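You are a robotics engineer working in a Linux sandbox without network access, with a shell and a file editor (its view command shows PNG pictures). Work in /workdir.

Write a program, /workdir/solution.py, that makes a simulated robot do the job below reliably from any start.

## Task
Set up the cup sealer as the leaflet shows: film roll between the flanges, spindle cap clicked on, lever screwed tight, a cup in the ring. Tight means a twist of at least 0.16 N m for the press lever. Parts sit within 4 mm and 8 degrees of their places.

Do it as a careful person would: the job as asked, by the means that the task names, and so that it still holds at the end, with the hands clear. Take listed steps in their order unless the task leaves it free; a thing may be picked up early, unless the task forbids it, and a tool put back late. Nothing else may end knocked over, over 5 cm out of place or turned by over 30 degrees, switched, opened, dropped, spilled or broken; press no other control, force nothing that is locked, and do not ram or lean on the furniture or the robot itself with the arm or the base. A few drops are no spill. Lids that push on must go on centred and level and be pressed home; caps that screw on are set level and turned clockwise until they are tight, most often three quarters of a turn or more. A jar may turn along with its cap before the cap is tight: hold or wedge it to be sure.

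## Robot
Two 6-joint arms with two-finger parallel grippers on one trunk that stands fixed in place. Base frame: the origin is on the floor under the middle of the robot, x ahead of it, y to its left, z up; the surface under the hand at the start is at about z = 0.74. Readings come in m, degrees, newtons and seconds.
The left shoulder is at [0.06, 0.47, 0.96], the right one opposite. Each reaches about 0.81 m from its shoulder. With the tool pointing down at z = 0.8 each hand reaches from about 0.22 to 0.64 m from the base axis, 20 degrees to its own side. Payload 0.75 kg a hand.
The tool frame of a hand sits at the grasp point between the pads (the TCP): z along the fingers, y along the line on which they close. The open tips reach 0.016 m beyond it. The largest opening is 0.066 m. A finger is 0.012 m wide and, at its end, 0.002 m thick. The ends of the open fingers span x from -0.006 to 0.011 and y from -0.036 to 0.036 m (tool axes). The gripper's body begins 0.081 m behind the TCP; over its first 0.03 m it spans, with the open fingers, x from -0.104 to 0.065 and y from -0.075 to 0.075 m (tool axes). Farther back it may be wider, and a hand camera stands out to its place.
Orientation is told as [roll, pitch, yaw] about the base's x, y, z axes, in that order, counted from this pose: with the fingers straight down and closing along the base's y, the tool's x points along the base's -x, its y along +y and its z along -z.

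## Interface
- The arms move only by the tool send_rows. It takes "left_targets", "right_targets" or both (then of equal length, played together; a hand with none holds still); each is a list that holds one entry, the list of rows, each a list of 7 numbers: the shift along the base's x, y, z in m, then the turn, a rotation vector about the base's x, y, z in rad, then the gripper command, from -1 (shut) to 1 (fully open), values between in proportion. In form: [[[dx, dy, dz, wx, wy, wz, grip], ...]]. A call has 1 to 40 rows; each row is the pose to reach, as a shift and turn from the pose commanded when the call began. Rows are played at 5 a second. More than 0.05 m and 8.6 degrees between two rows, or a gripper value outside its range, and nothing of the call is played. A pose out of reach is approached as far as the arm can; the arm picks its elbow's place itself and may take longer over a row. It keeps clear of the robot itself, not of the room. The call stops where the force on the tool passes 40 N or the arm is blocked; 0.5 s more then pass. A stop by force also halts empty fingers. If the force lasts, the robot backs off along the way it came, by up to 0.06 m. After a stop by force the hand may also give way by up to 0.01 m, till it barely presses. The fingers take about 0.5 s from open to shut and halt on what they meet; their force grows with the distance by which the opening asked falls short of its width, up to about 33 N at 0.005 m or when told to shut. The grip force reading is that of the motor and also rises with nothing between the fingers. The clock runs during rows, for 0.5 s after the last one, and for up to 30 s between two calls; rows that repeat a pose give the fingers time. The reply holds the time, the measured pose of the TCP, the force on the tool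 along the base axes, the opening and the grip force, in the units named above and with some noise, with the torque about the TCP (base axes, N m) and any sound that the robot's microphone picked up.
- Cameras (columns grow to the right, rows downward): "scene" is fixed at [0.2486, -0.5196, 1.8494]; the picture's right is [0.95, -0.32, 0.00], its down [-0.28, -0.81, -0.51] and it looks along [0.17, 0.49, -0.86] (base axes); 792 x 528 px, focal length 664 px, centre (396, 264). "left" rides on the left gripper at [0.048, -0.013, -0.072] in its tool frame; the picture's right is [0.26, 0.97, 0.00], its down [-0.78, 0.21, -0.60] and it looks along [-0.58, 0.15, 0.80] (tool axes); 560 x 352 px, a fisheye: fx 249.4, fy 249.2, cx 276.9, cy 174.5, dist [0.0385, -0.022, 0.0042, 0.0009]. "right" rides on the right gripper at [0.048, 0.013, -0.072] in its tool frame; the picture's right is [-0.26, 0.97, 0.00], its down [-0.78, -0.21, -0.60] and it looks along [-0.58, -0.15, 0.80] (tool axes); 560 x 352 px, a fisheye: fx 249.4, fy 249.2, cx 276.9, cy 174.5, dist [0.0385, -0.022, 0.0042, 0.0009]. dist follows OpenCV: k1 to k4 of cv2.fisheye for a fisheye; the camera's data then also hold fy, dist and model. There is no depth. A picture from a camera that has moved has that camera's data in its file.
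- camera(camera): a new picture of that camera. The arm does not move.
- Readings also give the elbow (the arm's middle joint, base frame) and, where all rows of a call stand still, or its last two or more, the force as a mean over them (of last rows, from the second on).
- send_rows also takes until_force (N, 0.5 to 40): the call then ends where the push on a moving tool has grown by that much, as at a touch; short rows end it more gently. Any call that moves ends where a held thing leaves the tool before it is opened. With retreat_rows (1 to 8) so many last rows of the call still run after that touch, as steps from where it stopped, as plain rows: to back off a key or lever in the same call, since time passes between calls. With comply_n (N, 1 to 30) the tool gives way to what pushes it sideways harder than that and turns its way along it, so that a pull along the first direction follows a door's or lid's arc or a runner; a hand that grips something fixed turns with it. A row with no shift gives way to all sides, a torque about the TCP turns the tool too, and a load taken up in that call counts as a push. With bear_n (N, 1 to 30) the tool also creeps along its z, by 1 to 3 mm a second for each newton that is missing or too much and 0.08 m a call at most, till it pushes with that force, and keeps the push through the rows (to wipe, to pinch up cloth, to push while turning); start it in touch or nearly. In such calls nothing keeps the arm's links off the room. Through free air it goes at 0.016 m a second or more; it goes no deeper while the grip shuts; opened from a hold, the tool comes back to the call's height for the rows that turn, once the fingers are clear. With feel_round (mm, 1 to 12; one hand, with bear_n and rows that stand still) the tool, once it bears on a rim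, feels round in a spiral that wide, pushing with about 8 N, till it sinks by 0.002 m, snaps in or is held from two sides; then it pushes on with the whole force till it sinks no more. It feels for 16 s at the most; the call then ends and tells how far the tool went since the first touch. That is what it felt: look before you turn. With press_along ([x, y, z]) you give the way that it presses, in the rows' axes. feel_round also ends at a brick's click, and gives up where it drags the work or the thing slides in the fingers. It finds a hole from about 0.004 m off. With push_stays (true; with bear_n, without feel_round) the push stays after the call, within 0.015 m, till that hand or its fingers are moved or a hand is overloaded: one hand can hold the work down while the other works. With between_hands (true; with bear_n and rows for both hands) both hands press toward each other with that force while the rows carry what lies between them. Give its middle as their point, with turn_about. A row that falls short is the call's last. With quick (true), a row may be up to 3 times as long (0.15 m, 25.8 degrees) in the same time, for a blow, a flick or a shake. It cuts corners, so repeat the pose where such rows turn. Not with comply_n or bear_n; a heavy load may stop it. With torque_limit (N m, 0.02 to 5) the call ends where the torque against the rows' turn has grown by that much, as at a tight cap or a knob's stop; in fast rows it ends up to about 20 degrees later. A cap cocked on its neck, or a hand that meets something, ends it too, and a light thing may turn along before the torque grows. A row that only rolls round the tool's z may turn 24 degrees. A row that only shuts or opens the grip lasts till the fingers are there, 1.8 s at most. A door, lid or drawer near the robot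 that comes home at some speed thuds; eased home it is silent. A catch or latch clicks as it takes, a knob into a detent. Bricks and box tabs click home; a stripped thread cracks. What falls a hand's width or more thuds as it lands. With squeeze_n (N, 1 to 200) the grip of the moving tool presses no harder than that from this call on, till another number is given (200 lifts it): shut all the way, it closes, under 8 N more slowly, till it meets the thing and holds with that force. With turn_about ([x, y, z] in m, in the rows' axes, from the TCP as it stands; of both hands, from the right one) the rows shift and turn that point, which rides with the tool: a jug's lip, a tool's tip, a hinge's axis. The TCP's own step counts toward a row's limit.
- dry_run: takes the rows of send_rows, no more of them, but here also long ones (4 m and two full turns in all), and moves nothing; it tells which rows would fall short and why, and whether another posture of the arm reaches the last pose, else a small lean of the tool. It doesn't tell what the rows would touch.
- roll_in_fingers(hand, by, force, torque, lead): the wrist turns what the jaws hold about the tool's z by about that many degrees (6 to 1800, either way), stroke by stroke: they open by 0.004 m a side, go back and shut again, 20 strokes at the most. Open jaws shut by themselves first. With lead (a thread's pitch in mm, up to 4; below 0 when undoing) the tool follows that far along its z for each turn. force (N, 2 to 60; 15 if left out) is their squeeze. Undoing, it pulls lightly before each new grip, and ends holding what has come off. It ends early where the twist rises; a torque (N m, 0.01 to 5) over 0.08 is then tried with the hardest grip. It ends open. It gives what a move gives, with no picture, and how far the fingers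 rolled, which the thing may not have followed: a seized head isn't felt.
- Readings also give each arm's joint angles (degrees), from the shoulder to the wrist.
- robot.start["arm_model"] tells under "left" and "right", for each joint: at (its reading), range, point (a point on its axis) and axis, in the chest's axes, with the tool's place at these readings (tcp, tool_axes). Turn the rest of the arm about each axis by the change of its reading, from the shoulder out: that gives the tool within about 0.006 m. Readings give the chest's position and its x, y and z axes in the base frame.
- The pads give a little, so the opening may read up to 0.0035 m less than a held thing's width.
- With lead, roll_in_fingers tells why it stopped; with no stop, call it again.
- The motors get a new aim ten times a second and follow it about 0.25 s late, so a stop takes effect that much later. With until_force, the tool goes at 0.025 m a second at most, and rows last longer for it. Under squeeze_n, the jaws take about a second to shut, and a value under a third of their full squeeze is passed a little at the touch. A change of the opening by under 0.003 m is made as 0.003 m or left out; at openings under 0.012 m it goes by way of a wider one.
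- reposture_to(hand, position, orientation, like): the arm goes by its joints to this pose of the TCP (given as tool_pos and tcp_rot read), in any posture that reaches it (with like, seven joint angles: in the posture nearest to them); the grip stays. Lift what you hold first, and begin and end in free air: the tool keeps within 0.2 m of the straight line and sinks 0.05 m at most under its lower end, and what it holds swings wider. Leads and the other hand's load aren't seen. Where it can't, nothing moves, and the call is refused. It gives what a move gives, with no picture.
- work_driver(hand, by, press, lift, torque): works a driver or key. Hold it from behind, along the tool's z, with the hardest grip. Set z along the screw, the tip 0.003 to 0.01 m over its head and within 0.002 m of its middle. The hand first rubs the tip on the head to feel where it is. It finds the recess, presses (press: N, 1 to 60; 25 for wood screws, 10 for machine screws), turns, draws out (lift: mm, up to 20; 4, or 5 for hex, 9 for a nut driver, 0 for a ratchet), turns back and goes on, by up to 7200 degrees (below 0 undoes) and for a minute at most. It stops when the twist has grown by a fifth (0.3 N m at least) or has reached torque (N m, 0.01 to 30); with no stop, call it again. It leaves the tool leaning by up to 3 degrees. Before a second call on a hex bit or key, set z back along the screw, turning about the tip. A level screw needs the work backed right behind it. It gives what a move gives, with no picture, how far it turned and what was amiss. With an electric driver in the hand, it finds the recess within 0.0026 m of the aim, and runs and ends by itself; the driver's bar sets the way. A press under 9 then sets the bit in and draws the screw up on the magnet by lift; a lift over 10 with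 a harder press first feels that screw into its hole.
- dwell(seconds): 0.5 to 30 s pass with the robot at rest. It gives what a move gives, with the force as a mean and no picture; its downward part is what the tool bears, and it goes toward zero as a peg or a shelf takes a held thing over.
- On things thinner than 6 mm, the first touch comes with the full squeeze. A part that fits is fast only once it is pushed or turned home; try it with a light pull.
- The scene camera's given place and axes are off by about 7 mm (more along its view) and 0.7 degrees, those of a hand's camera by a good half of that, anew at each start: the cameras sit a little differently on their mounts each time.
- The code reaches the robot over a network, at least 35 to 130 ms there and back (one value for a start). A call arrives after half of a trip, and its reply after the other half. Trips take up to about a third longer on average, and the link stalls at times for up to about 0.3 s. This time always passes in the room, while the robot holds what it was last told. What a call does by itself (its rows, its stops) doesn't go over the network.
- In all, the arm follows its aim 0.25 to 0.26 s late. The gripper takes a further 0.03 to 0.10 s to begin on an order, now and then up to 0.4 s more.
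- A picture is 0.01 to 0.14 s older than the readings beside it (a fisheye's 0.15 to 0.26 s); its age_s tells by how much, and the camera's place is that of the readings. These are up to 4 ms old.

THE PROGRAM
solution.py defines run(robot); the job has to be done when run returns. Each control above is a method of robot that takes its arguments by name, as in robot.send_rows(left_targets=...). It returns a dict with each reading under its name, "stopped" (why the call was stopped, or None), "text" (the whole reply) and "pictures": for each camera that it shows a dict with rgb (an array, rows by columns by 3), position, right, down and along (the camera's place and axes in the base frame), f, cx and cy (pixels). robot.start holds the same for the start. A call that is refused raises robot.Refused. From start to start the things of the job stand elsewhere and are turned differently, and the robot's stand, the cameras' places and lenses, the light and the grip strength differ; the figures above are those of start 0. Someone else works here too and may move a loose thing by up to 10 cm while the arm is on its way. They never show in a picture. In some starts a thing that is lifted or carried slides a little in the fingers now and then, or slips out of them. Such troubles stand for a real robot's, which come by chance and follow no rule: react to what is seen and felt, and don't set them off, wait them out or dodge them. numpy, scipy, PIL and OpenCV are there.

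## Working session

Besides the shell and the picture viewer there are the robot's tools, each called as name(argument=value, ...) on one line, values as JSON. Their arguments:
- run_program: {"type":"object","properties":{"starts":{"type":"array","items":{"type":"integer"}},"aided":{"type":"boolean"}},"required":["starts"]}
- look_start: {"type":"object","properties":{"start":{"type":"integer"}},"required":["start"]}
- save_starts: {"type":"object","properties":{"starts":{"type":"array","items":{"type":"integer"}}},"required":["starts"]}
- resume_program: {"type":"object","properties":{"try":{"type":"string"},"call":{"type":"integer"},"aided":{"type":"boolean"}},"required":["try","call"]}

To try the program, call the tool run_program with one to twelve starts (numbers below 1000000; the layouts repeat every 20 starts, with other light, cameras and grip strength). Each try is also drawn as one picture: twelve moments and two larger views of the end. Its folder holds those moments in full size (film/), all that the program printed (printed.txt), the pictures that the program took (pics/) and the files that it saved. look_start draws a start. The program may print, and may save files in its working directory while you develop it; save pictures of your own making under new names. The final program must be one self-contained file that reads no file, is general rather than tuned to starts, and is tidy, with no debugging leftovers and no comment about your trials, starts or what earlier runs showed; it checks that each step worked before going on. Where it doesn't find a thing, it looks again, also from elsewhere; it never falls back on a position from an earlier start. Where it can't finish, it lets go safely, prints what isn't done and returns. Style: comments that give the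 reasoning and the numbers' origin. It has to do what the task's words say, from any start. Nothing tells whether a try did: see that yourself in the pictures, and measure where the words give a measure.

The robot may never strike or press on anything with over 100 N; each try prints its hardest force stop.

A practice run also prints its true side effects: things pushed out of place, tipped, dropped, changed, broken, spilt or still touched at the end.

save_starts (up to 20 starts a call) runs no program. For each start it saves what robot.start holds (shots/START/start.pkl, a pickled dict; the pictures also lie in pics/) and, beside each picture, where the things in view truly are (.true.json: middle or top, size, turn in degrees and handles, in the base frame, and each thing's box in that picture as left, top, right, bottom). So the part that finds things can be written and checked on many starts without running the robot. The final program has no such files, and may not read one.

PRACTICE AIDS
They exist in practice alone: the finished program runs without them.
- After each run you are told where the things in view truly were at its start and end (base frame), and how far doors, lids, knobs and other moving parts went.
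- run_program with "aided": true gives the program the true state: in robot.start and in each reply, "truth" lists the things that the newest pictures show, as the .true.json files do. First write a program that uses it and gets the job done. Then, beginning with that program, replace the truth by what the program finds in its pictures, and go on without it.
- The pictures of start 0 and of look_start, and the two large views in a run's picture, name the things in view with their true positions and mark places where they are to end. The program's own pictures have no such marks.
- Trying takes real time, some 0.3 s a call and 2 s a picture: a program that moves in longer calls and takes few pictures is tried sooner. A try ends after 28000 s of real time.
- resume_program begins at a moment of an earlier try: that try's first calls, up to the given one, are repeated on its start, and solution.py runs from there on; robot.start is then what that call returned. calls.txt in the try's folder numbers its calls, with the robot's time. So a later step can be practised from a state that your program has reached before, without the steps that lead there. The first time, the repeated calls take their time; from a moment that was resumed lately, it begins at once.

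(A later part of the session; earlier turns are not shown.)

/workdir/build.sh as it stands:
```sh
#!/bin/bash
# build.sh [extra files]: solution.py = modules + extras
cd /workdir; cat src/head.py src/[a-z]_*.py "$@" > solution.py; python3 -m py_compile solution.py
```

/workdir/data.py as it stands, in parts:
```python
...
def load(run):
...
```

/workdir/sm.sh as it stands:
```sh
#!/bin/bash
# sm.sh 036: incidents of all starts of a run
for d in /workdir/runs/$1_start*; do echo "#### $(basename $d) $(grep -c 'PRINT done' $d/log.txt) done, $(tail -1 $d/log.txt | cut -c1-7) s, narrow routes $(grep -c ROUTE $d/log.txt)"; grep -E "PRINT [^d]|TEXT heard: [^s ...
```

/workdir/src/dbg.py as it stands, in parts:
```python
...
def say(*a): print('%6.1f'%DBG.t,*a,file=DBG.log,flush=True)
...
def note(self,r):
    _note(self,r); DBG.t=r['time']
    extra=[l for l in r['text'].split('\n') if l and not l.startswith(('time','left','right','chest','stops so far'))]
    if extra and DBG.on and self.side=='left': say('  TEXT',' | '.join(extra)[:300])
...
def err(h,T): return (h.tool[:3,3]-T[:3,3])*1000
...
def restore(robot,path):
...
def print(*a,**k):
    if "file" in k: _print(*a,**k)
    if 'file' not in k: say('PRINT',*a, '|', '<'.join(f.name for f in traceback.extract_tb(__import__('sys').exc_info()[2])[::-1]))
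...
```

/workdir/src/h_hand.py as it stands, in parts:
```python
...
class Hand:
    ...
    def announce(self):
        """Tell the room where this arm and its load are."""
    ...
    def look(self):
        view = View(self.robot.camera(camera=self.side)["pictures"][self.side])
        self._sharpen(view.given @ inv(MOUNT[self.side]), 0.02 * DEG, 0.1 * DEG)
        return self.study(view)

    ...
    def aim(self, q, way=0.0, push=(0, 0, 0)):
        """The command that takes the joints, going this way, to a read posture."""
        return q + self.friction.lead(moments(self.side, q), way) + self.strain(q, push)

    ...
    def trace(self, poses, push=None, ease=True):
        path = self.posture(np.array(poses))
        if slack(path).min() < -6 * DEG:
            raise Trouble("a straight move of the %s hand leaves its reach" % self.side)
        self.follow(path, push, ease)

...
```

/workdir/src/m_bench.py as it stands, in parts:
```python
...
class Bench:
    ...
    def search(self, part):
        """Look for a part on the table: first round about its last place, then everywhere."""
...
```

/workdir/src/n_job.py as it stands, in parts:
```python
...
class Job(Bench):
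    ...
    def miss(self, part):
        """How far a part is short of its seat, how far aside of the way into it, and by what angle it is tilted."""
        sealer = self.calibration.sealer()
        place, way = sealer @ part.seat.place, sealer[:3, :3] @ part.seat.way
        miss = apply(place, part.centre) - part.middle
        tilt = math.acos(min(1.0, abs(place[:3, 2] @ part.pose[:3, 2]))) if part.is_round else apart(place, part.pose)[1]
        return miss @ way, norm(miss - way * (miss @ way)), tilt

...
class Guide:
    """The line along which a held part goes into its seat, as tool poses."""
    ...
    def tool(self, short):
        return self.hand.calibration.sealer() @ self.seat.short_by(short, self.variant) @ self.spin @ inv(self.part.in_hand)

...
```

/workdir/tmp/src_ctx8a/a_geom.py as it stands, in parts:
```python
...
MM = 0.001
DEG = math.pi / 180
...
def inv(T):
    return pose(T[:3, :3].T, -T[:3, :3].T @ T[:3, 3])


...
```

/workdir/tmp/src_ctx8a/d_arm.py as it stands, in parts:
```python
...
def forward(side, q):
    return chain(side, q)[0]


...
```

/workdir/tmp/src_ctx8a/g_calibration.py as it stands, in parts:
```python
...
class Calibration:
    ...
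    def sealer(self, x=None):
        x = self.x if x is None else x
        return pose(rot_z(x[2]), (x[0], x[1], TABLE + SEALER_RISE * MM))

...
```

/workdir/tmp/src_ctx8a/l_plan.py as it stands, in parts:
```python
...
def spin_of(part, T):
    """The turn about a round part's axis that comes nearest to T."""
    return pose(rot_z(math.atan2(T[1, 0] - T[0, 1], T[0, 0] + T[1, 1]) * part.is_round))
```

```bash
cd /workdir && ./sm.sh 036 230 20; grep -n "lever" runs/036_start29/log.txt | head; awk '/===== lever/{f=1} f' runs/036_start29/log.txt | head -40 | cut -c1-220
```

```text
#### 036_start27 10 done, 1703.1  s, narrow routes 0
 984.6 PRINT ring: the ring is not where it was | close_fit<take<pick<bring<install
#### 036_start29 9 done, 1335.3  s, narrow routes 3
 197.0 PRINT inner flange: the right arm was stopped: stopped in row 8 (right hand): the force on the tool passed its limit at 40 N ;  | send<follow<trace<line<g<slide<g<bring<install
1207.1 PRINT lever: the lever is not where it was | close_fit<pick<bring<install
1228.0 PRINT lever: the lever is not where it was | close_fit<pick<bring<install
1248.2 PRINT lever: the lever is not where it was | close_fit<pick<bring<install
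1268.5 PRINT lever: the lever is not where it was | close_fit<pick<bring<install
1288.9 PRINT lever: the lever is not where it was | close_fit<pick<bring<install
1309.5 PRINT lever: the lever is not where it was | close_fit<pick<bring<install
1330.0 PRINT lever: the lever is not where it was | close_fit<pick<bring<install
1330.0 PRINT giving up on the lever; not done: lever | install<install<run
#### 036_start31 2 done,  999.2  s, narrow routes 0
 514.5 PRINT outer flange: the right arm was stopped: stopped in row 6 (right hand): the force on the tool passed its limit at 40 N ;  | send<follow<trace<line<g<slide<g<bring<install
 594.5 PRINT outer flange: the outer flange can't be found | search<locate<install
 673.6 PRINT outer flange: the outer flange can't be found | search<locate<install
 753.9 PRINT outer flange: the outer flange can't be found | search<locate<install
 832.1 PRINT outer flange: the outer flange can't be found | search<locate<install
 911.9 PRINT outer flange: the outer flange can't be found | search<locate<install
 991.5 PRINT outer flange: the outer flange can't be found | search<locate<install
 991.5 PRINT giving up on the outer flange; not done: outer flange, cap, roller, winder, pan, ring, cup, lever | install<install<run
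#### 036_start32 10 done, 1644.3  s, narrow routes 0
 298.8 PRINT film roll: the right arm was stopped: stopped in row 8 (right hand): the held thing left the tool;  | send<follow<trace<line<g<pick<bring<install
#### 036_start34 9 done, 1260.1  s, narrow routes 0
1131.8 PRINT lever: the lever is not where it was | close_fit<pick<bring<install
1152.1 PRINT lever: the lever is not where it was | close_fit<pick<bring<install
1172.2 PRINT lever: the lever is not where it was | close_fit<pick<bring<install
1192.2 PRINT lever: the lever is not where it was | close_fit<pick<bring<install
1212.5 PRINT lever: the lever is not where it was | close_fit<pick<bring<install
1232.4 PRINT lever: the lever is not where it was | close_fit<pick<bring<install
1252.2 PRINT lever: the lever is not where it was | close_fit<pick<bring<install
1252.2 PRINT giving up on the lever; not done: lever | install<install<run
#### 036_start36 10 done, 1653.8  s, narrow routes 0
#### 036_start38 10 done, 1735.9  s, narrow routes 0
#### 036_start39 10 done, 1630.4  s, narrow routes 0
 716.7 PRINT winder: the winder is not where it was | close_fit<pick<bring<install
443:1197.4 SNAP lever call 403 wall 1086 cpu 92 rss 286 MB reposture_to 4 send_rows 868 camera 80
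444:1197.4 ===== lever
445:1197.4 choose lever 1.14 left 0 p [ -1.7  -4.7 142. ] z [0.3 0.9 0. ]
448:1207.1 PRINT lever: the lever is not where it was | close_fit<pick<bring<install
453:1221.1 choose lever 1.14 left 0 p [ -1.7  -4.7 142. ] z [0.3 0.9 0. ]
456:1228.0 PRINT lever: the lever is not where it was | close_fit<pick<bring<install
461:1241.3 choose lever 1.14 left 0 p [ -1.7  -4.7 142. ] z [0.3 0.9 0. ]
464:1248.2 PRINT lever: the lever is not where it was | close_fit<pick<bring<install
469:1261.5 choose lever 1.14 left 0 p [ -1.7  -4.7 142. ] z [0.3 0.9 0. ]
472:1268.5 PRINT lever: the lever is not where it was | close_fit<pick<bring<install
1197.4 ===== lever
1197.4 choose lever 1.14 left 0 p [ -1.7  -4.7 142. ] z [0.3 0.9 0. ]
1207.1   travel l [  7.  25.  74. -23.  96. -69.] err [-0.1 -0.4  0.4  0.2  0.1  0.4]
1207.1   fit f103 fit<close_fit share 0.40 agree 0.40 (0.40/30) z [-0.1  0.1  0.   0.1  0.1  0.2] sealer 0.76/110
1207.1 PRINT lever: the lever is not where it was | close_fit<pick<bring<install
1210.5   travel l [ 12.  21.  76. -10. 109. -36.] err [ 0.2  0.4 -0.5 -0.1  0.5 -0.2]
1213.7   travel l [ -6.  20.  78. -17. 104. -54.] err [-0.  -0.3  0.1 -0.1 -0.2  0.1]
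1218.1   travel l [   0.   23.   73.  -28.   77. -117.] err [-0.2  0.1 -0.   0.1 -0.5  0.1]
1221.1   travel l [  16.   22.   75.  -28.   76. -115.] err [ 0.1  0.1 -0.3  0.1  0.3  0.1]
1221.1 choose lever 1.14 left 0 p [ -1.7  -4.7 142. ] z [0.3 0.9 0. ]
1228.0   travel l [  9.  20.  81. -26.  89. -79.] err [ 0.1 -0.2  0.1  0.1  0.5  0. ]
1228.0   fit f104 fit<close_fit share 0.41 agree 0.41 (0.41/30) z [-0.1 -0.2 -0.  -0.2  0.1  0.3] sealer 0.73/138
1228.0 PRINT lever: the lever is not where it was | close_fit<pick<bring<install
1231.2   travel l [ 15.  19.  79. -15. 105. -48.] err [-0.   0.1 -0.1  0.   0.  -0. ]
1234.4   travel l [ -3.  17.  83. -21.  98. -65.] err [ 0.1 -0.2  0.2 -0.  -0.2 -0.1]
1238.3   travel l [   0.   24.   72.  -28.   77. -117.] err [-0.2 -0.   0.2 -0.  -0.3  0. ]
1241.3   travel l [  16.   22.   75.  -28.   76. -115.] err [ 0.1  0.3 -0.5 -0.1  0.4  0.2]
1241.3 choose lever 1.14 left 0 p [ -1.7  -4.7 142. ] z [0.3 0.9 0. ]
1248.2   travel l [  9.  20.  81. -26.  88. -79.] err [ 0.2 -0.2  0.2  0.2  0.5  0.2]
1248.2   fit f105 fit<close_fit share 0.41 agree 0.41 (0.41/30) z [ 0.  -0.2 -0.  -0.2 -0.   0.3] sealer 0.74/141
1248.2 PRINT lever: the lever is not where it was | close_fit<pick<bring<install
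1251.4   travel l [ 14.  19.  79. -15. 105. -48.] err [-0.1 -0.2  0.3  0.2 -0.2 -0.4]
1254.6   travel l [ -4.  17.  83. -21.  98. -65.] err [ 0.  -0.1  0.3 -0.1 -0.3  0. ]
1258.5   travel l [  -0.   24.   72.  -28.   77. -117.] err [-0.   0.1 -0.1 -0.1 -0.   0.2]
1261.5   travel l [  16.   22.   75.  -28.   76. -116.] err [-0.   0.  -0.   0.1 -0.1  0. ]
1261.5 choose lever 1.14 left 0 p [ -1.7  -4.7 142. ] z [0.3 0.9 0. ]
1268.5   travel l [  9.  20.  81. -26.  88. -79.] err [ 0.1 -0.2  0.1  0.   0.3  0.2]
1268.5   fit f106 fit<close_fit share 0.41 agree 0.41 (0.41/30) z [-0.  -0.2 -0.  -0.2  0.   0.3] sealer 0.73/138
1268.5 PRINT lever: the lever is not where it was | close_fit<pick<bring<install
1271.8   travel l [ 15.  19.  79. -15. 105. -48.] err [-0.  -0.1 -0.2 -0.1  0.3 -0.4]
1275.0   travel l [ -3.  17.  83. -21.  98. -65.] err [-0.3 -0.3  0.5 -0.  -0.5 -0.1]
1278.8   travel l [  -0.   24.   72.  -28.   77. -117.] err [ 0.2  0.4 -0.5  0.1  0.3  0.1]
1281.8   travel l [  16.   22.   75.  -28.   76. -116.] err [ 0.1  0.5 -0.4  0.   0.1  0.2]
1281.8 choose lever 1.14 left 0 p [ -1.7  -4.7 142. ] z [0.3 0.9 0. ]
1288.9   travel l [  9.  20.  81. -26.  88. -79.] err [ 0.1 -0.3  0.1  0.3  0.  -0.1]
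1288.9   fit f107 fit<close_fit share 0.41 agree 0.41 (0.41/30) z [ 0.  -0.1 -0.  -0.1 -0.1  0.4] sealer 0.74/141
1288.9 PRINT lever: the lever is not where it was | close_fit<pick<bring<install
1292.4   travel l [ 15.  19.  79. -15. 105. -48.] err [-0.1 -0.1  0.  -0.3  0.2 -0.2]
1295.7   travel l [ -4.  17.  83. -21.  98. -65.] err [-0.1 -0.   0.   0.1 -0.3  0.1]
1299.5   travel l [  -0.   24.   72.  -28.   77. -117.] err [ 0.1 -0.   0.3 -0.2  0.   0.2]
```

View /workdir/runs/036_start29/f103.jpg

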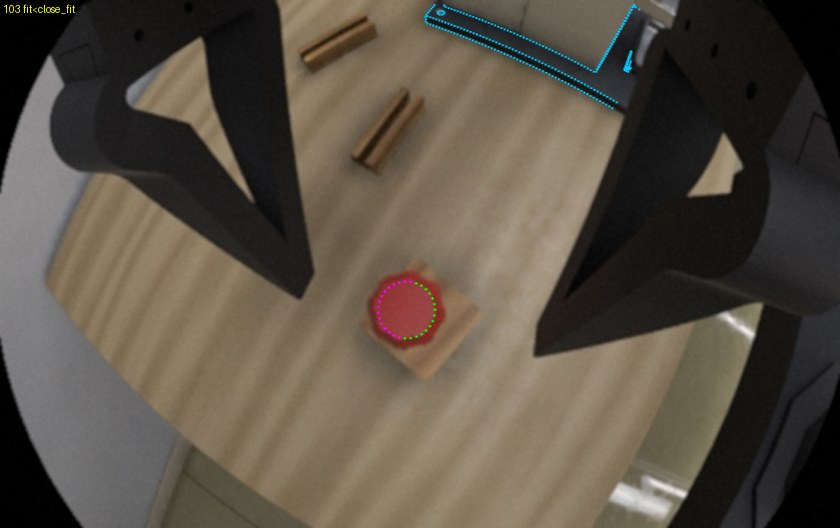

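```bash
cd /workdir && awk '/===== lever/{f=1} f' runs/036_start34/log.txt | head -6 | cut -c1-220; grep -h "fit<close_fit" runs/036_start*/log.txt | awk '{print $6}' | sort -n | head -40 | tr '\n' ' '; echo; for s in 27 39; do grep -B3 "not where" runs/036_start$s/log.txt | cut -c1-200; done
```

```text
1116.4 ===== lever
1116.4 choose lever 1.14 left 0 p [ -2.5  -4.3 142. ] z [0.5 0.9 0. ]
1131.8   travel l [ -6.   9.  99.   6.  43. 154.] err [ 0.1  0.4 -0.5  0.   0.2 -0.1]
1131.8   fit f099 fit<close_fit share 0.40 agree 0.40 (0.40/31) z [ 0.2 -0.2 -0.  -0.2 -0.2  0.2] sealer 0.77/95
1131.8 PRINT lever: the lever is not where it was | close_fit<pick<bring<install
1135.0   travel l [  0.  -2. 109.  10.  47. 144.] err [-0.1 -0.1  0.2  0.1 -0.3 -0.3]
0.36 0.39 0.40 0.40 0.40 0.41 0.41 0.41 0.41 0.41 0.41 0.41 0.42 0.42 0.48 0.51 0.53 0.53 0.54 0.54 0.55 0.55 0.55 0.55 0.57 0.57 0.57 0.58 0.59 0.59 0.59 0.59 0.59 0.60 0.60 0.60 0.60 0.60 0.61 0.61 
 984.6   line l err [-0.6 -0.7  0.3] F [ 0.4 -0.6 -0.6] q [ 34.  23. 113.   1.  44. -86.]
 984.6   settle 0.9 [-0.6 -0.7  0.3]
 984.6   fit f087 fit<close_fit share 0.59 agree 0.53 (0.72/306 0.85/147 0.02/134) z [ 0. -0. -0.  0.  0. -0.] sealer - 0.72/142 0.76/116
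 984.6 PRINT ring: the ring is not where it was | close_fit<take<pick<bring<install
 707.3 choose winder 0.89 left 0 p [-7.8  0.   7.8] z [ 0.7 -0.  -0.7]
 716.7   travel l [ 33.   7. 117. -27.  44.  24.] err [ 0.1  0.1  0.3 -0.1 -0.4  0. ]
 716.7   fit f057 fit<close_fit share 0.60 agree 0.60 (0.60/91) z [-0.2  0.  -0.4  0.3 -0.5 -0.1] sealer 0.73/152
 716.7 PRINT winder: the winder is not where it was | close_fit<pick<bring<install
```

View /workdir/runs/036_start27/f087.jpg

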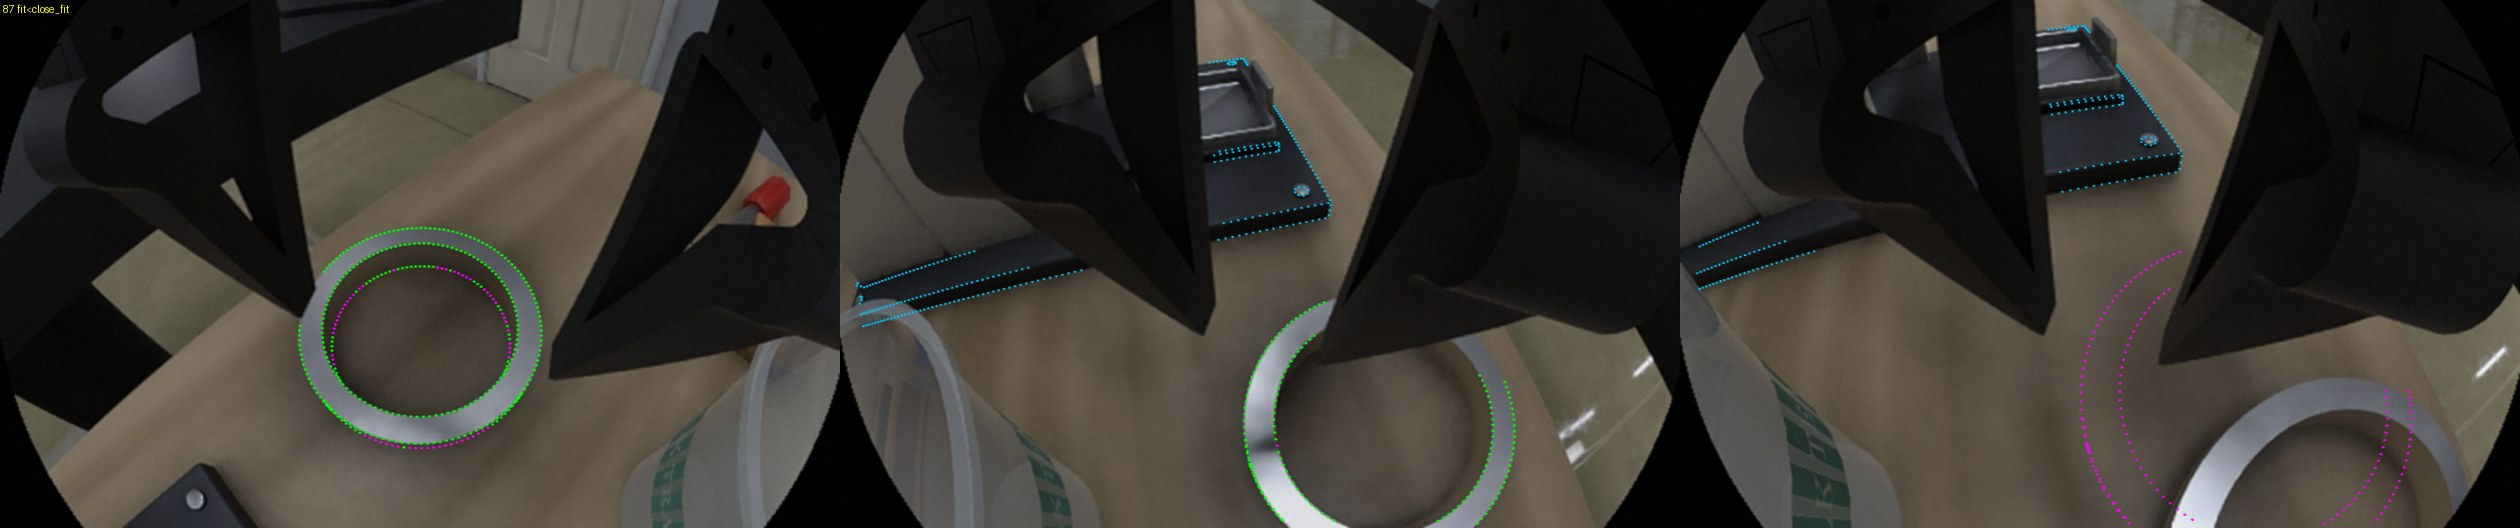

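View /workdir/runs/036_start39/f057.jpg

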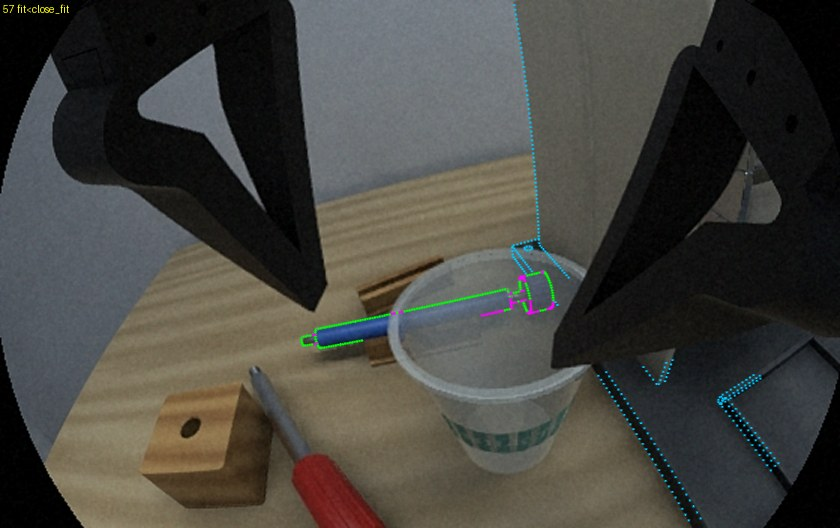

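```bash
cd /workdir && awk '/===== outer flange/{f=1} f' runs/036_start31/log.txt | head -48 | cut -c1-240; echo; awk '/===== inner flange/{f=1} f' runs/036_start29/log.txt | head -50 | cut -c1-200
```

```text
 426.7 ===== outer flange
 426.7 choose outer flange 1.05 right 1 p [-4.   0.  20.9] z [ 0.5 -0.  -0.9]
 435.9   travel l [ -0. -24.  96.  -0. 108.  -0.] err [-0.  -0.2  0.1  0.2 -0.4  0. ]
 441.8   travel r [ 32.  18. 111.  -0.  28.  -5.] err [ 0.2  0.3 -0.1  0.5  0.1 -0.4]
 441.8   fit f030 fit<close_fit share 0.70 agree 0.70 (0.70/187) z [ 0.5 -0.2 -0.1 -0.3 -1.   0.4] sealer 0.75/64
 441.8 choose outer flange 1.05 right 1 p [-4.   0.  20.9] z [ 0.5 -0.  -0.9]
 451.7   travel r [  10.   31.  124.  113.   49. -154.] err [-0.1 -0.1  0.3 -0.2 -0.2  0.7]
 451.7   fit f031 fit<close_fit share 0.74 agree 0.73 (0.70/187 0.76/215) z [ 0.2 -0.1  0.1 -0.1 -0.2  0.2] sealer 0.75/64 0.74/221
 454.2   line r err [ 1.9 -2.  -0.1] F [ 0.1  0.1 -1.9] q [  13.   36.  119.  117.   48. -155.]
 455.6   settle 1.2 [ 0.2 -0.4  1.4]
 455.6   fit f032 fit<close_fit share 0.72 agree 0.72 (0.70/188 0.76/215 0.70/227) z [-0.1  0.1  0.1 -0.  -0.1  0.1] sealer 0.75/64 0.74/221 0.73/243
 458.5   line r err [-1.  -0.5 -1.1] F [-1.4  0.1 -1. ] q [  16.   39.  115.  118.   47. -154.]
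 459.8   settle 0.6 [-0.6 -0.1  0.1]
 461.6   grip 35.6 force 25.5
 464.7   line r err [0.4 0.9 2.3] F [ 3.8  0.9 -1.8] q [  16.   29.  117.  111.   44. -144.]
 464.7   fit f033 check_hold<check_hold share 0.73 agree 0.73 (0.73/235) z [-0.6  0.2 -0.4  0.  -0.3 -0. ] sealer 0.73/273
 464.7   fit f034 check_hold<check_hold share 0.73 agree 0.73 (0.73/234) z [-0.6  0.1 -0.4  0.  -0.3 -0. ] sealer 0.73/273
 464.7   fit f035 check_hold<check_hold share 0.73 agree 0.73 (0.73/234) z [-0.6  0.1 -0.4  0.  -0.3 -0. ] sealer 0.73/273
 464.7   HOLD True turn [-0.8  0.7 -0.5] shift [ 0.1 -0.4 -0.1]
 477.0   travel r [ 27.  45.  70. 134.  54. 106.] err [ 0.1 -0.4  0.1  0.3 -0.1  0.1]
 484.4   travel l [43. 33. 52.  7. 39. 46.] err [ 0.1  0.  -0.5 -0.4  0.5  0.4]
 496.4   travel l [  34.   28.   55.   17.   37. -158.] err [-0.1 -0.2  0.7  0.6 -0.3 -0.8]
 506.8   travel l [ -0. -24.  96.  -0. 108.  -0.] err [ 0.2  0.1 -0.1 -0.2  0.1  0.2]
 506.8   fit f036 check_hold<check_hold share 0.74 agree 0.75 (0.71/243 0.76/141 0.78/130) z [ 0.5  0.1  0.3  0.1  0.1 -0.2] sealer 0.70/123 0.74/107 0.68/135
 506.8   fit f037 check_hold<check_hold share 0.74 agree 0.75 (0.71/243 0.76/141 0.78/130) z [ 0.5  0.   0.3  0.   0.1 -0.1] sealer 0.70/123 0.74/107 0.68/135
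 506.8   fit f038 check_hold<check_hold share 0.75 agree 0.75 (0.72/243 0.76/141 0.78/130) z [ 0.5  0.   0.3  0.   0.1 -0.1] sealer 0.70/123 0.74/107 0.68/135
 506.8   HOLD True turn [0.8 0.2 0.5] shift [ 0.2  0.1 -0.5]
 509.9   line r err [-0.   0.4  0.4] F [-3.8 -1.4 -1.3] q [ 29.  47.  66. 134.  51. 107.]
 509.9   settle 0.4 [-0.   0.4  0.4]
 512.8   line r err [ 1.3 -1.6  0.5] F [ 2.3  1.8 -1.1] q [ 30.  49.  63. 134.  49. 107.]
 512.8  enter True depth 8.4
 514.5   TEXT stopped in row 6 (right hand): the force on the tool passed its limit at 40 N (the readings are from after the stop); the commanded pose is now the measured one
 514.5 PRINT outer flange: the right arm was stopped: stopped in row 6 (right hand): the force on the tool passed its limit at 40 N (the readings are from after the stop); the commanded pose is now the measured one | send<follow<trace<line<
 515.7   grip 35.6 force 26.2
 517.3   grip 49.0 force 0.0
 520.0   line r err [  1.3  -2.7 -10.7] F [ 2.4  2.6 -2.4] q [ 27.  43.  80. 137.  58. 100.]
 529.6   travel r [ 39.  38.  50.   2.  64. 160.] err [ 0.4 -0.5 -0.6 -0.1  0.   0.8]
 534.9   travel r [ 56.  38.  50.   1.  59. 111.] err [-0.   0.2 -0.1  0.1 -0.1 -0. ]
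 540.0   travel r [ 36.  34.  68.   5.  35. 119.] err [ 0.1 -0.   0.2 -0.  -0.3  0.2]
 544.4   travel r [37. 19. 81. 29. 77. 78.] err [ 0.   0.5 -0.5  0.1  0.1 -0.4]
 548.5   travel r [ 36.  25.  72.  12.  58. 139.] err [-0.1 -0.2  0.5  0.2 -0.2  0. ]
 551.5   travel r [ 23.  37.  58.   6.  46. 141.] err [-0.1  0.1 -0.2 -0.2  0.  -0. ]
 554.2   travel r [ 12.  34.  56.   8.  63. 147.] err [ 0.  -0.4  0.5  0.2 -0.   0.1]
 560.1   travel r [  9.  29.  65.  24. 102.  42.] err [-0.1 -0.1  0.3 -0.1 -0.  -0.2]
 563.8   travel r [ 27.  18.  83.   7. 107.  -0.] err [-0.  -0.  -0.1 -0.   0.1  0.1]
 568.9   travel r [  0. -24.  96.   0. 108.   0.] err [ 0.1 -0.1 -0.1  0.  -0.1  0.2]
 572.7   travel l [ 17.  -2. 109.  24.  88.  42.] err [-0.1  0.3  0.2 -0.2 -0.1 -0. ]
 578.6   travel l [ 17.  22.  76.   8.  54. 148.] err [-0.1 -0.4  0.   0.2  0.2 -0.2]

 110.7 ===== inner flange
 110.7 choose inner flange 0.89 right 0 p [-29.2  22.5   2. ] z [ 0.9 -0.4  0. ]
 128.0   travel l [ -0. -24.  96.  -0. 108.  -0.] err [ 0.3 -0.1 -0.3 -0.2  0.2  0.2]
 135.0   travel r [ 32.  36.  73.  -5.  59. -95.] err [-0.3 -0.1 -0.2  0.2  0.2 -0.4]
 135.0   fit f001 fit<close_fit share 0.74 agree 0.74 (0.74/124) z [ 0.1  0.  -0.  -0.1 -0.1  0.4] sealer 0.79/220
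 135.0 choose inner flange 0.89 right 0 p [-32.6  17.1   2. ] z [ 1.  -0.3  0. ]
 143.2   travel r [ 37.  34.  76. -10.  58.  32.] err [-0.1  0.5  0.1  0.1 -0.3 -0.2]
 143.2   fit f002 fit<close_fit share 0.76 agree 0.76 (0.75/124 0.77/135) z [ 0.   0.   0.  -0.1 -0.  -0. ] sealer 0.79/220 0.80/69
 145.8   line r err [-0.4 -0.2 -1.1] F [ 6.2  2.8 -0.4] q [ 37.  38.  76. -10.  54.  32.]
 145.8   settle 0.7 [-0.4 -0.2 -1.1]
 145.8   fit f003 fit<close_fit share 0.77 agree 0.77 (0.75/124 0.78/135 0.78/143) z [-0.  -0.  -0.  -0.1  0.1 -0.1] sealer 0.79/220 0.80/69 0.80/56
 148.9   line r err [-0.1  0.3  3.6] F [3.3 2.3 0.6] q [ 36.  41.  76. -10.  51.  32.]
 152.1   settle 1.3 [-0.9  0.1 -0.8]
 154.0   grip 3.2 force 33.3
 157.2   line r err [ 0.3 -0.7  1.5] F [-0.8 -1.3 -1.4] q [ 36.  35.  73. -10.  58.  30.]
 157.2   fit f004 check_hold<check_hold share 0.79 agree 0.79 (0.79/75) z [-0.5 -0.1  0.1 -0.3 -0.2  0.4] sealer 0.80/77
 157.2   fit f005 check_hold<check_hold share 0.79 agree 0.79 (0.79/76) z [-0.5 -0.1  0.  -0.2 -0.2  0.3] sealer 0.80/77
 157.2   fit f006 check_hold<check_hold share 0.80 agree 0.80 (0.80/77) z [-0.5 -0.   0.  -0.1 -0.2  0.1] sealer 0.80/77
 157.2   HOLD True turn [-0.8 -0.4  0.1] shift [-0.7 -0.2  0.9]
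 161.3   travel r [ 50.  34.  61. -60.  48.  72.] err [-0.   0.1 -0.6  0.3 -0.2 -0.6]
 167.5   travel l [40. 14. 68. 10. 56. -4.] err [ 0.1 -0.1  0.2 -0.1 -0.3 -0. ]
 174.5   travel l [  37.   29.   48.    6.   47. -134.] err [-0.3  0.2 -0.6 -0.1  0.4  0.1]
 181.9   travel l [ -0. -24.  96.  -0. 108.  -0.] err [ 0.1 -0.1  0.5  0.1 -0.3  0.2]
 181.9   fit f007 check_hold<check_hold share 0.73 agree 0.74 (0.80/72 0.67/103 0.74/143) z [ 0.6  0.   0.5  0.2  0.2 -0.8] sealer 0.74/78 0.70/247 0.65/119
 181.9   fit f008 check_hold<check_hold share 0.73 agree 0.74 (0.79/73 0.67/103 0.74/143) z [ 0.6  0.   0.5  0.1  0.2 -0.4] sealer 0.74/78 0.70/247 0.65/119
 181.9   fit f009 check_hold<check_hold share 0.73 agree 0.74 (0.79/74 0.68/103 0.74/143) z [ 0.6  0.1  0.5  0.   0.2 -0.2] sealer 0.74/78 0.70/247 0.65/119
 181.9   HOLD True turn [0.9 0.1 0.7] shift [ 0.6  0.3 -2.1]
 185.1   line r err [-1.9 -1.3  1.7] F [-1.4 -2.5 -1.2] q [ 51.  37.  56. -59.  49.  70.]
 191.6   settle 1.1 [ 0.2  0.3 -1.4]
 194.6   line r err [-0.6 -1.6 -0. ] F [-0.7 -0.4 -0.4] q [ 52.  41.  50. -57.  51.  67.]
 194.6  enter True depth 8.2
 197.0   TEXT stopped in row 8 (right hand): the force on the tool passed its limit at 40 N (the readings are from after the stop); the commanded pose is now the measured one
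 197.0 PRINT inner flange: the right arm was stopped: stopped in row 8 (right hand): the force on the tool passed its limit at 40 N (the readings are from after the stop); the commanded pose is now th
 198.2   grip 3.2 force 33.2
 199.7   grip 16.4 force 0.0
 202.7   line r err [  1.2   0.3 -12.4] F [1.6 4.5 0.1] q [ 57.  37.  56. -59.  57.  71.]
 214.3   travel r [ 38.  31.  49.   8.  44. 155.] err [-0.  -0.3 -0.7  0.6  0.6 -1.1]
 214.3   fit f010 fit<measure share 0.80 agree 0.80 (0.80/122 0.79/128) z [ 0.  -0.  -0.3 -0.  -0.3  1.6] sealer 0.74/153 0.74/307
 214.3 MEASURE inner flange short 167.8 aside 0.8 tilt 2.5
 220.5   travel r [ 21.  38.  59.  80.  51. 147.] err [-0.   0.4 -0.3 -0.5  0.2  0.1]
 220.5   fit f011 fit<measure share 0.82 agree 0.82 (0.80/126 0.84/170) z [-0.1 -0.   0.1  0.1  0.1 -0.2] sealer 0.74/310 0.71/307
 220.5 MEASURE inner flange short 167.7 aside 1.2 tilt 2.7
 220.5 slide inner flange 0.22 to 96 left 1 p [-10.2   1.8  17.8] z [ 0.9 -0.2 -0.3]
 229.9   travel r [  0. -24.  96.   0. 108.   0.] err [-0.1 -0.4 -0.1  0.1 -0.   0.1]
 237.2   travel l [ 50.  30.  61. -42.  38. -27.] err [ 0.1 -0.2  0.3 -0.2  0.2  0.2]
 237.2   fit f012 fit<close_fit share 0.80 agree 0.80 (0.80/128 0.84/174 0.75/173) z [ 0.1  0.  -0.1 -0.1 -0.2  0.1] sealer 0.74/310 0.71/307 0.58/44
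 239.8   line l err [-0.6  0.6  0.8] F [-0.4 -0.2  0.3] q [ 48.  37.  52. -39.  39. -31.]
 239.8   settle 0.6 [-0.6  0.6  0.8]
 239.8   fit f013 fit<close_fit share 0.78 agree 0.79 (0.80/130 0.84/174 0.75/172 0.75/189) z [-0.  -0.  -0.  -0.1 -0.1  0. ] sealer 0.74/310 0.71/307 0.58/44 0.59/40
 242.9   line l err [-0.6 -0.2  1.7] F [ 4.3 -5.6  1.6] q [ 47.  44.  43. -36.  40. -36.]
```

```bash
cd /workdir && ls runs/036_start31 | head -80 | tr '\n' ' '; grep -n " 51[0-9]\.[0-9]\| 50[0-9]\.[0-9]" runs/036_start31/calls.txt | cut -c1-400; tail -30 runs/036_start31/printed.txt | cut -c1-250
```

```text
calls.txt f001.jpg f002.jpg f003.jpg f004.jpg f005.jpg f006.jpg f007.jpg f008.jpg f009.jpg f010.jpg f011.jpg f012.jpg f013.jpg f014.jpg f015.jpg f016.jpg f017.jpg f018.jpg f019.jpg f020.jpg f021.jpg f022.jpg f023.jpg f024.jpg f025.jpg f026.jpg f027.jpg f028.jpg f029.jpg f030.jpg f031.jpg f032.jpg f033.jpg f034.jpg f035.jpg f036.jpg f037.jpg f038.jpg film film.png film_roll.pkl hold01.pkl hold02.pkl hold03.pkl inner_flange.pkl log.txt outer_flange.pkl pics printed.txt solution.py 172:172 505.2 s send_rows
173:173 506.8 s send_rows
174:174 509.9 s send_rows
175:175 512.8 s send_rows
176:176 514.5 s send_rows
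177:177 515.7 s send_rows
178:178 517.3 s send_rows
```

```bash
cd /workdir && grep -h -B3 "passed its limit" runs/0{28,29,30,31,32,33,34,35,36}_start*/log.txt | grep -v PRINT | cut -c1-170
```

```text
 187.4   line r err [ 0.1 -5.9  0.9] F [-8.1 -4.3  1.4] q [ 52.  42.  50. -64.  50.  74.]
 195.2   wiggle 0.002 2.0 [-1.7  4.2  0.5] F [ 0.1  0.9 -0.7]
 195.2  enter True depth 10.6
 197.2   TEXT stopped in row 7 (right hand): the force on the tool passed its limit at 40 N (the readings are from after the stop); the commanded pose is now the measured
--
 566.5   line r err [ 1.9 -1.6  0.5] F [ -5.6 -10.4  -0.6] q [ 50.  49.  46. -81.  41.   1.]
 580.0   TEXT heard: snap
 580.0  slide to 0.0: short -6.4
 580.8   TEXT stopped in row 2 (right hand): the force on the tool passed its limit at 40 N (the readings are from after the stop); the commanded pose is now the measured
--
 249.3   line l err [ 0.3 -0.1  0.1] F [-7.   8.6 -2.9] q [ 47.  49.  34. -32.  41. -42.]
 249.3   settle 0.4 [ 0.3 -0.1  0.1]
 251.1   grip 36.7 force 33.0
 256.1   TEXT stopped in row 22 (left hand): the force on the tool passed its limit at 40 N (the readings are from after the stop); the commanded pose is now the measured
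--
chest position: [-0.0003, -0.0004, 0.9599]
chest axes: [[1.0, 0.0, 0.0002], [0.0, 1.0, 0.0007], [-0.0002, -0.0007, 1.0]]
stops so far: 8
 701.7   TEXT stopped in row 8 (right hand): the force on the tool passed its limit at 40 N (the readings are from after the stop); the commanded pose is now the measured
--
chest position: [0.0002, -0.0001, 0.96]
chest axes: [[1.0, 0.0002, 0.0], [-0.0002, 1.0, 0.0], [0.0, 0.0, 1.0]]
stops so far: 9, the hardest at 40 N
stopped in row 8 (right hand): the force on the tool passed its limit at 40 N (the readings are from after the stop); the commanded pose is now the measured one
--
 191.6   settle 1.1 [ 0.2  0.3 -1.4]
 194.6   line r err [-0.6 -1.6 -0. ] F [-0.7 -0.4 -0.4] q [ 52.  41.  50. -57.  51.  67.]
 194.6  enter True depth 8.2
 197.0   TEXT stopped in row 8 (right hand): the force on the tool passed its limit at 40 N (the readings are from after the stop); the commanded pose is now the measured
--
 509.9   settle 0.4 [-0.   0.4  0.4]
 512.8   line r err [ 1.3 -1.6  0.5] F [ 2.3  1.8 -1.1] q [ 30.  49.  63. 134.  49. 107.]
 512.8  enter True depth 8.4
 514.5   TEXT stopped in row 6 (right hand): the force on the tool passed its limit at 40 N (the readings are from after the stop); the commanded pose is now the measured
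```

```bash
cd /workdir && cat > src/try1.py <<'E'
def again(robot,path):
    b=restore(robot,path)
    for h in b.hands: h.note(robot.start); h.held=None; h.grip=round(h.opening,3); h.command=forward(h.side,h.aim(h.read)); h.announce()
    return b
def run(robot):
    b=again(robot,'036_start31/outer_flange'); r,l=b.hands
    p=b.P['outer flange']; H=pickle.load(open('/workdir/runs/036_start31/hold03.pkl','rb'))
    r.held=p; p.in_hand=H['after']; r.width=.037; r.grip=0; r.announce()
    g=Guide(r,p.seat,spin_of(p,inv(b.calibration.sealer()@p.seat.place)@p.pose))
    say('short',g.short*1000, np.array(b.miss(p))/(MM,MM,DEG)); r.look(); robot.camera(camera='scene')
    s=g.short
    try:
        for d in np.arange(s-.004,-.001,-.004):
            r.trace([g.tool(d+.004),g.tool(d+.002),g.tool(d),g.tool(d)],g.way*0.5,ease=False)
            say('cmd %.1f short %.1f'%(d*1000,g.short*1000),err(r,g.tool(d)),'F',r.force,'T',np.array(r.reply['right_wrist_torque'])*10,'q',r.q/DEG)
    except Trouble as t: say(t)
    r.look(); robot.camera(camera='scene')
E
./build.sh src/dbg.py src/try1.py
```

```text
(no output)
```

resume_program(try="036_start31", call=175)

```text
start 31: the program ran to its end; ended at 519 s after 8 calls; force stops 1, the hardest at 40 N; side effects: sealer outer is still touched; picture: runs/037_start31/film.png
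truly, at the start (base frame, m): orange flange middle [0.537, -0.124, 0.788], turned 63.0 degrees; orange flange middle [0.499, -0.198, 0.788], turned 63.0 degrees; film roll middle [0.385, -0.076, 0.776], turned 178.0 degrees; steel roller middle [0.72, 0.288, 0.766], turned 74.0 degrees; blue winder middle [0.624, 0.372, 0.766], turned 87.0 degrees; drip pan middle [0.35, 0.524, 0.756], turned -155.0 degrees; cup ring middle [0.329, 0.302, 0.75], turned -101.0 degrees; plastic cup middle [0.495, 0.298, 0.792], turned -121.0 degrees; spindle cap middle [0.328, -0.202, 0.768], turned -61.0 degrees; press lever middle [0.398, 0.528, 0.765], turned 146.0 degrees; roll rest middle [0.385, -0.075, 0.746], turned -88.0 degrees; cap rest middle [0.328, -0.202, 0.746], turned -61.0 degrees
truly, at the end (base frame, m): orange flange middle [0.615, 0.169, 1.054], turned -180.0 degrees; orange flange middle [0.615, -0.004, 1.055], turned 7.0 degrees; film roll middle [0.615, 0.094, 1.054], turned 0.0 degrees; steel roller middle [0.72, 0.288, 0.766], turned 74.0 degrees; blue winder middle [0.624, 0.372, 0.766], turned 87.0 degrees; drip pan middle [0.35, 0.524, 0.756], turned -155.0 degrees; cup ring middle [0.329, 0.302, 0.75], turned -101.0 degrees; plastic cup middle [0.495, 0.298, 0.792], turned -121.0 degrees; spindle cap middle [0.328, -0.202, 0.768], turned -61.0 degrees; press lever middle [0.398, 0.528, 0.765], turned 146.0 degrees; flange rest middle [0.518, -0.161, 0.753], turned -117.0 degrees; leaflet middle [0.755, -0.242, 0.873], turned -83.0 degrees; roll rest middle [0.385, -0.075, 0.746], turned -88.0 degrees; roller rest middle [0.72, 0.288, 0.75], turned -69.0 degrees; lever block middle [0.492, 0.48, 0.765], turned -91.0 degrees
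```

```bash
cd /workdir && cat runs/037_start31/log.txt | cut -c1-260; ls runs/037_start31/pics
```

```text
 512.8 short 29.178873616378795 [29.2  2.7  0.3]
 514.4 cmd 25.4 short 28.4 [ 1.9 -3.   0.8] F [ 4.1  0.2 -1.6] T [ 0.9 -1.   0.9] q [ 30.3  48.7  62.9 135.2  48.3 106. ]
 515.8 cmd 21.4 short 24.4 [ 1.2 -3.   1.5] F [-1.7 -3.4 -1.4] T [ 0.   0.5 -1.6] q [ 30.7  48.8  62.3 135.   47.5 106.3]
 517.1 cmd 17.4 short 22.2 [ 1.8 -4.7  0.9] F [-13.6 -13.4  -3.3] T [ 0.9  1.  -2.9] q [ 30.8  49.3  61.4 134.8  47.3 106.5]
 518.4   TEXT stopped in row 4 (right hand): the force on the tool passed its limit at 40 N (the readings are from after the stop); the commanded pose is now the measured one
 518.4 the right arm was stopped: stopped in row 4 (right hand): the force on the tool passed its limit at 40 N (the readings are from after the stop); the commanded pose is now the measured one
212_right.json
212_right.png
213_scene.json
213_scene.png
218_right.json
218_right.png
219_scene.json
219_scene.png
```

```bash
cd /workdir && python3 -c "
from PIL import Image
a=Image.open('runs/037_start31/pics/218_right.png').rotate(180).resize((1120,704)); b=Image.open('runs/037_start31/pics/219_scene.png')
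b=b.crop((250,60,600,330)).resize((912,704))
I=Image.new('RGB',(2032,704)); I.paste(a,(0,0)); I.paste(b,(1120,0)); I.save('tmp/a.png')"
```

```text
(no output)
```

View /workdir/tmp/a.png

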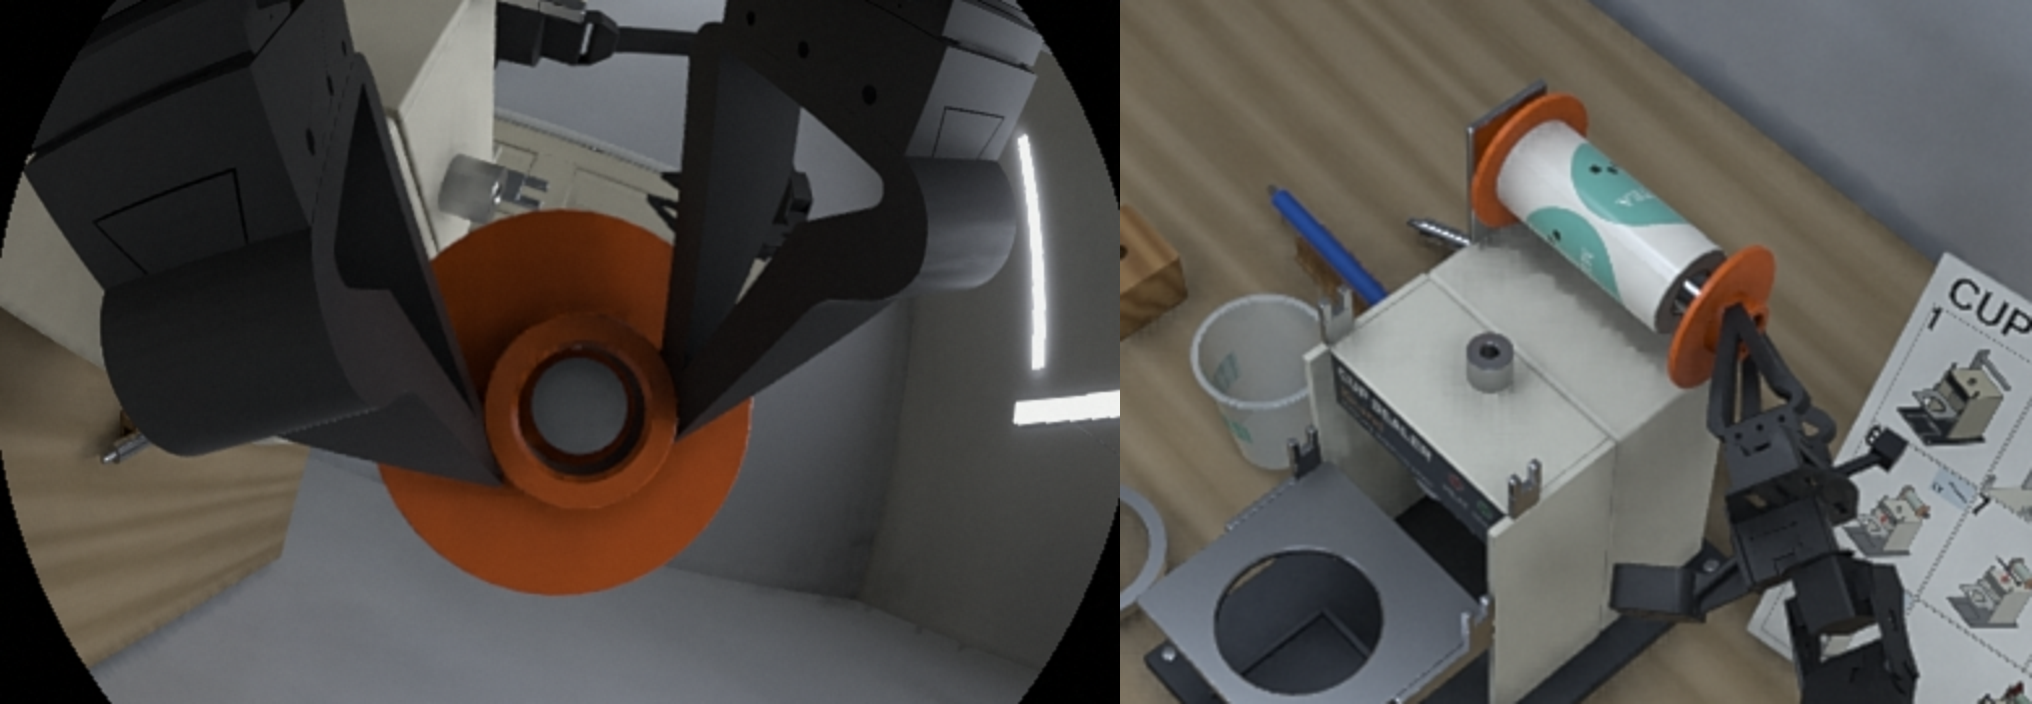

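```bash
cd /workdir && grep -l "left the tool" runs/*/log.txt; for f in $(grep -l "left the tool" runs/*/log.txt); do echo == $f; grep -B6 -m1 "left the tool" $f | cut -c1-170; done; python3 - <<'E'
import glob,re,numpy as np
for f in sorted(glob.glob('/workdir/runs/0[23]*/log.txt')):
    part=None
    for l in open(f):
        if '=====' in l: part=l.split('=====')[1].strip()
        m=re.search(r'HOLD (\w+) turn \[(.*?)\] shift \[(.*?)\]',l)
        if m:
            t=np.array(m[2].split(),float); s=np.array(m[3].split(),float)
            if np.abs(t).max()>5 or np.abs(s).max()>4.5 or m[1]=='False': print(f.split('/')[3],part,l[:7],m[1],t,s)
E
```

```text
runs/030_start0/log.txt
runs/036_start32/log.txt
== runs/030_start0/log.txt
 166.7   travel r [ 56.  34.  67. -85.  55.  96.] err [-0.1 -0.5  0.3  0.2 -0.3 -0.1]
 173.2   travel l [ 43.  16.  70.  -4.  45. -54.] err [-0.  -0.1  0.  -0.2  0.3 -0.1]
 178.1   travel l [  40.   19.   64.    3.   41. -130.] err [ 0.1  0.1 -0.1 -0.2 -0.3  0.1]
 185.0   travel l [ -0. -24.  96.  -0. 108.  -0.] err [-0.1  0.3 -0.3  0.   0.2  0. ]
 185.0   fit f005 check_hold<watch share 0.76 (0.78) support 266 z [ 0.1 -0.  -0.1 -0.  -0.4 -0. ] sealer - 0.71/186 0.66/98
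 187.6   line r err [-0.7  0.3  2.1] F [0.2 0.6 0.3] q [ 57.  37.  61. -83.  56.  93.]
 188.1   TEXT heard: thud | stopped in row 1 (right hand): the held thing left the tool; the commanded pose is now the measured one
== runs/036_start32/log.txt
 290.3   line r err [-1.7 -1.  -1.6] F [-2.8 -1.8 -1. ] q [ 35.  21. 120.  35.  32. 122.]
 291.7   settle 0.2 [-0.   0.4 -1. ]
 291.7   fit f016 fit<close_fit share 0.81 agree 0.81 (0.78/174 0.83/118 0.82/117) z [ 0.1 -0.1  0.  -0.   0.  -0. ] sealer 0.77/320 - -
 294.4   line r err [ 0.1 -0.3 -1.4] F [ 1.6  1.4 -0.8] q [ 36.  25. 119.  39.  28. 119.]
 294.4   settle 1.4 [ 0.1 -0.3 -1.4]
 296.2   grip 56.8 force 23.3
 298.8   TEXT stopped in row 8 (right hand): the held thing left the tool; the commanded pose is now the measured one
036_start29 roller  684.1  True [ 0.1  3.3 -0.7] [ 0.2  0.3 -6.9]
036_start29 ring 1014.5  True [0.6 0.9 1.6] [ 5.  -0.5  1.8]
036_start32 film roll  385.5  True [-0.2 -0.1  0.5] [-12.1   0.5  -1.5]
036_start32 roller  717.3  True [-0.2  2.2 -0.4] [ 0.3  1.2 -4.9]
036_start32 roller  752.3  True [ 0.  -2.5  0.5] [ 1.2 -0.7 -5.3]
036_start34 pan  827.5  True [-1.3 -2.1 -0.8] [-3.1  0.2  4.8]
036_start34 pan  864.3  True [1.3 0.8 0.5] [ 3.2  0.6 -5.9]
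036_start36 roller  663.2  True [-0.1  2.7 -0.8] [ 0.3  0.4 -4.6]
036_start39 roller  649.0  True [-0.1  1.9  0.4] [ 0.7  0.3 -4.8]
036_start39 roller  684.0  True [-0.1 10.1 -0.8] [-0.3 -0.1 -2.5]
036_start39 lever 1145.3  True [-0.2  4.   0.2] [ 1.3  0.1 -5. ]
```

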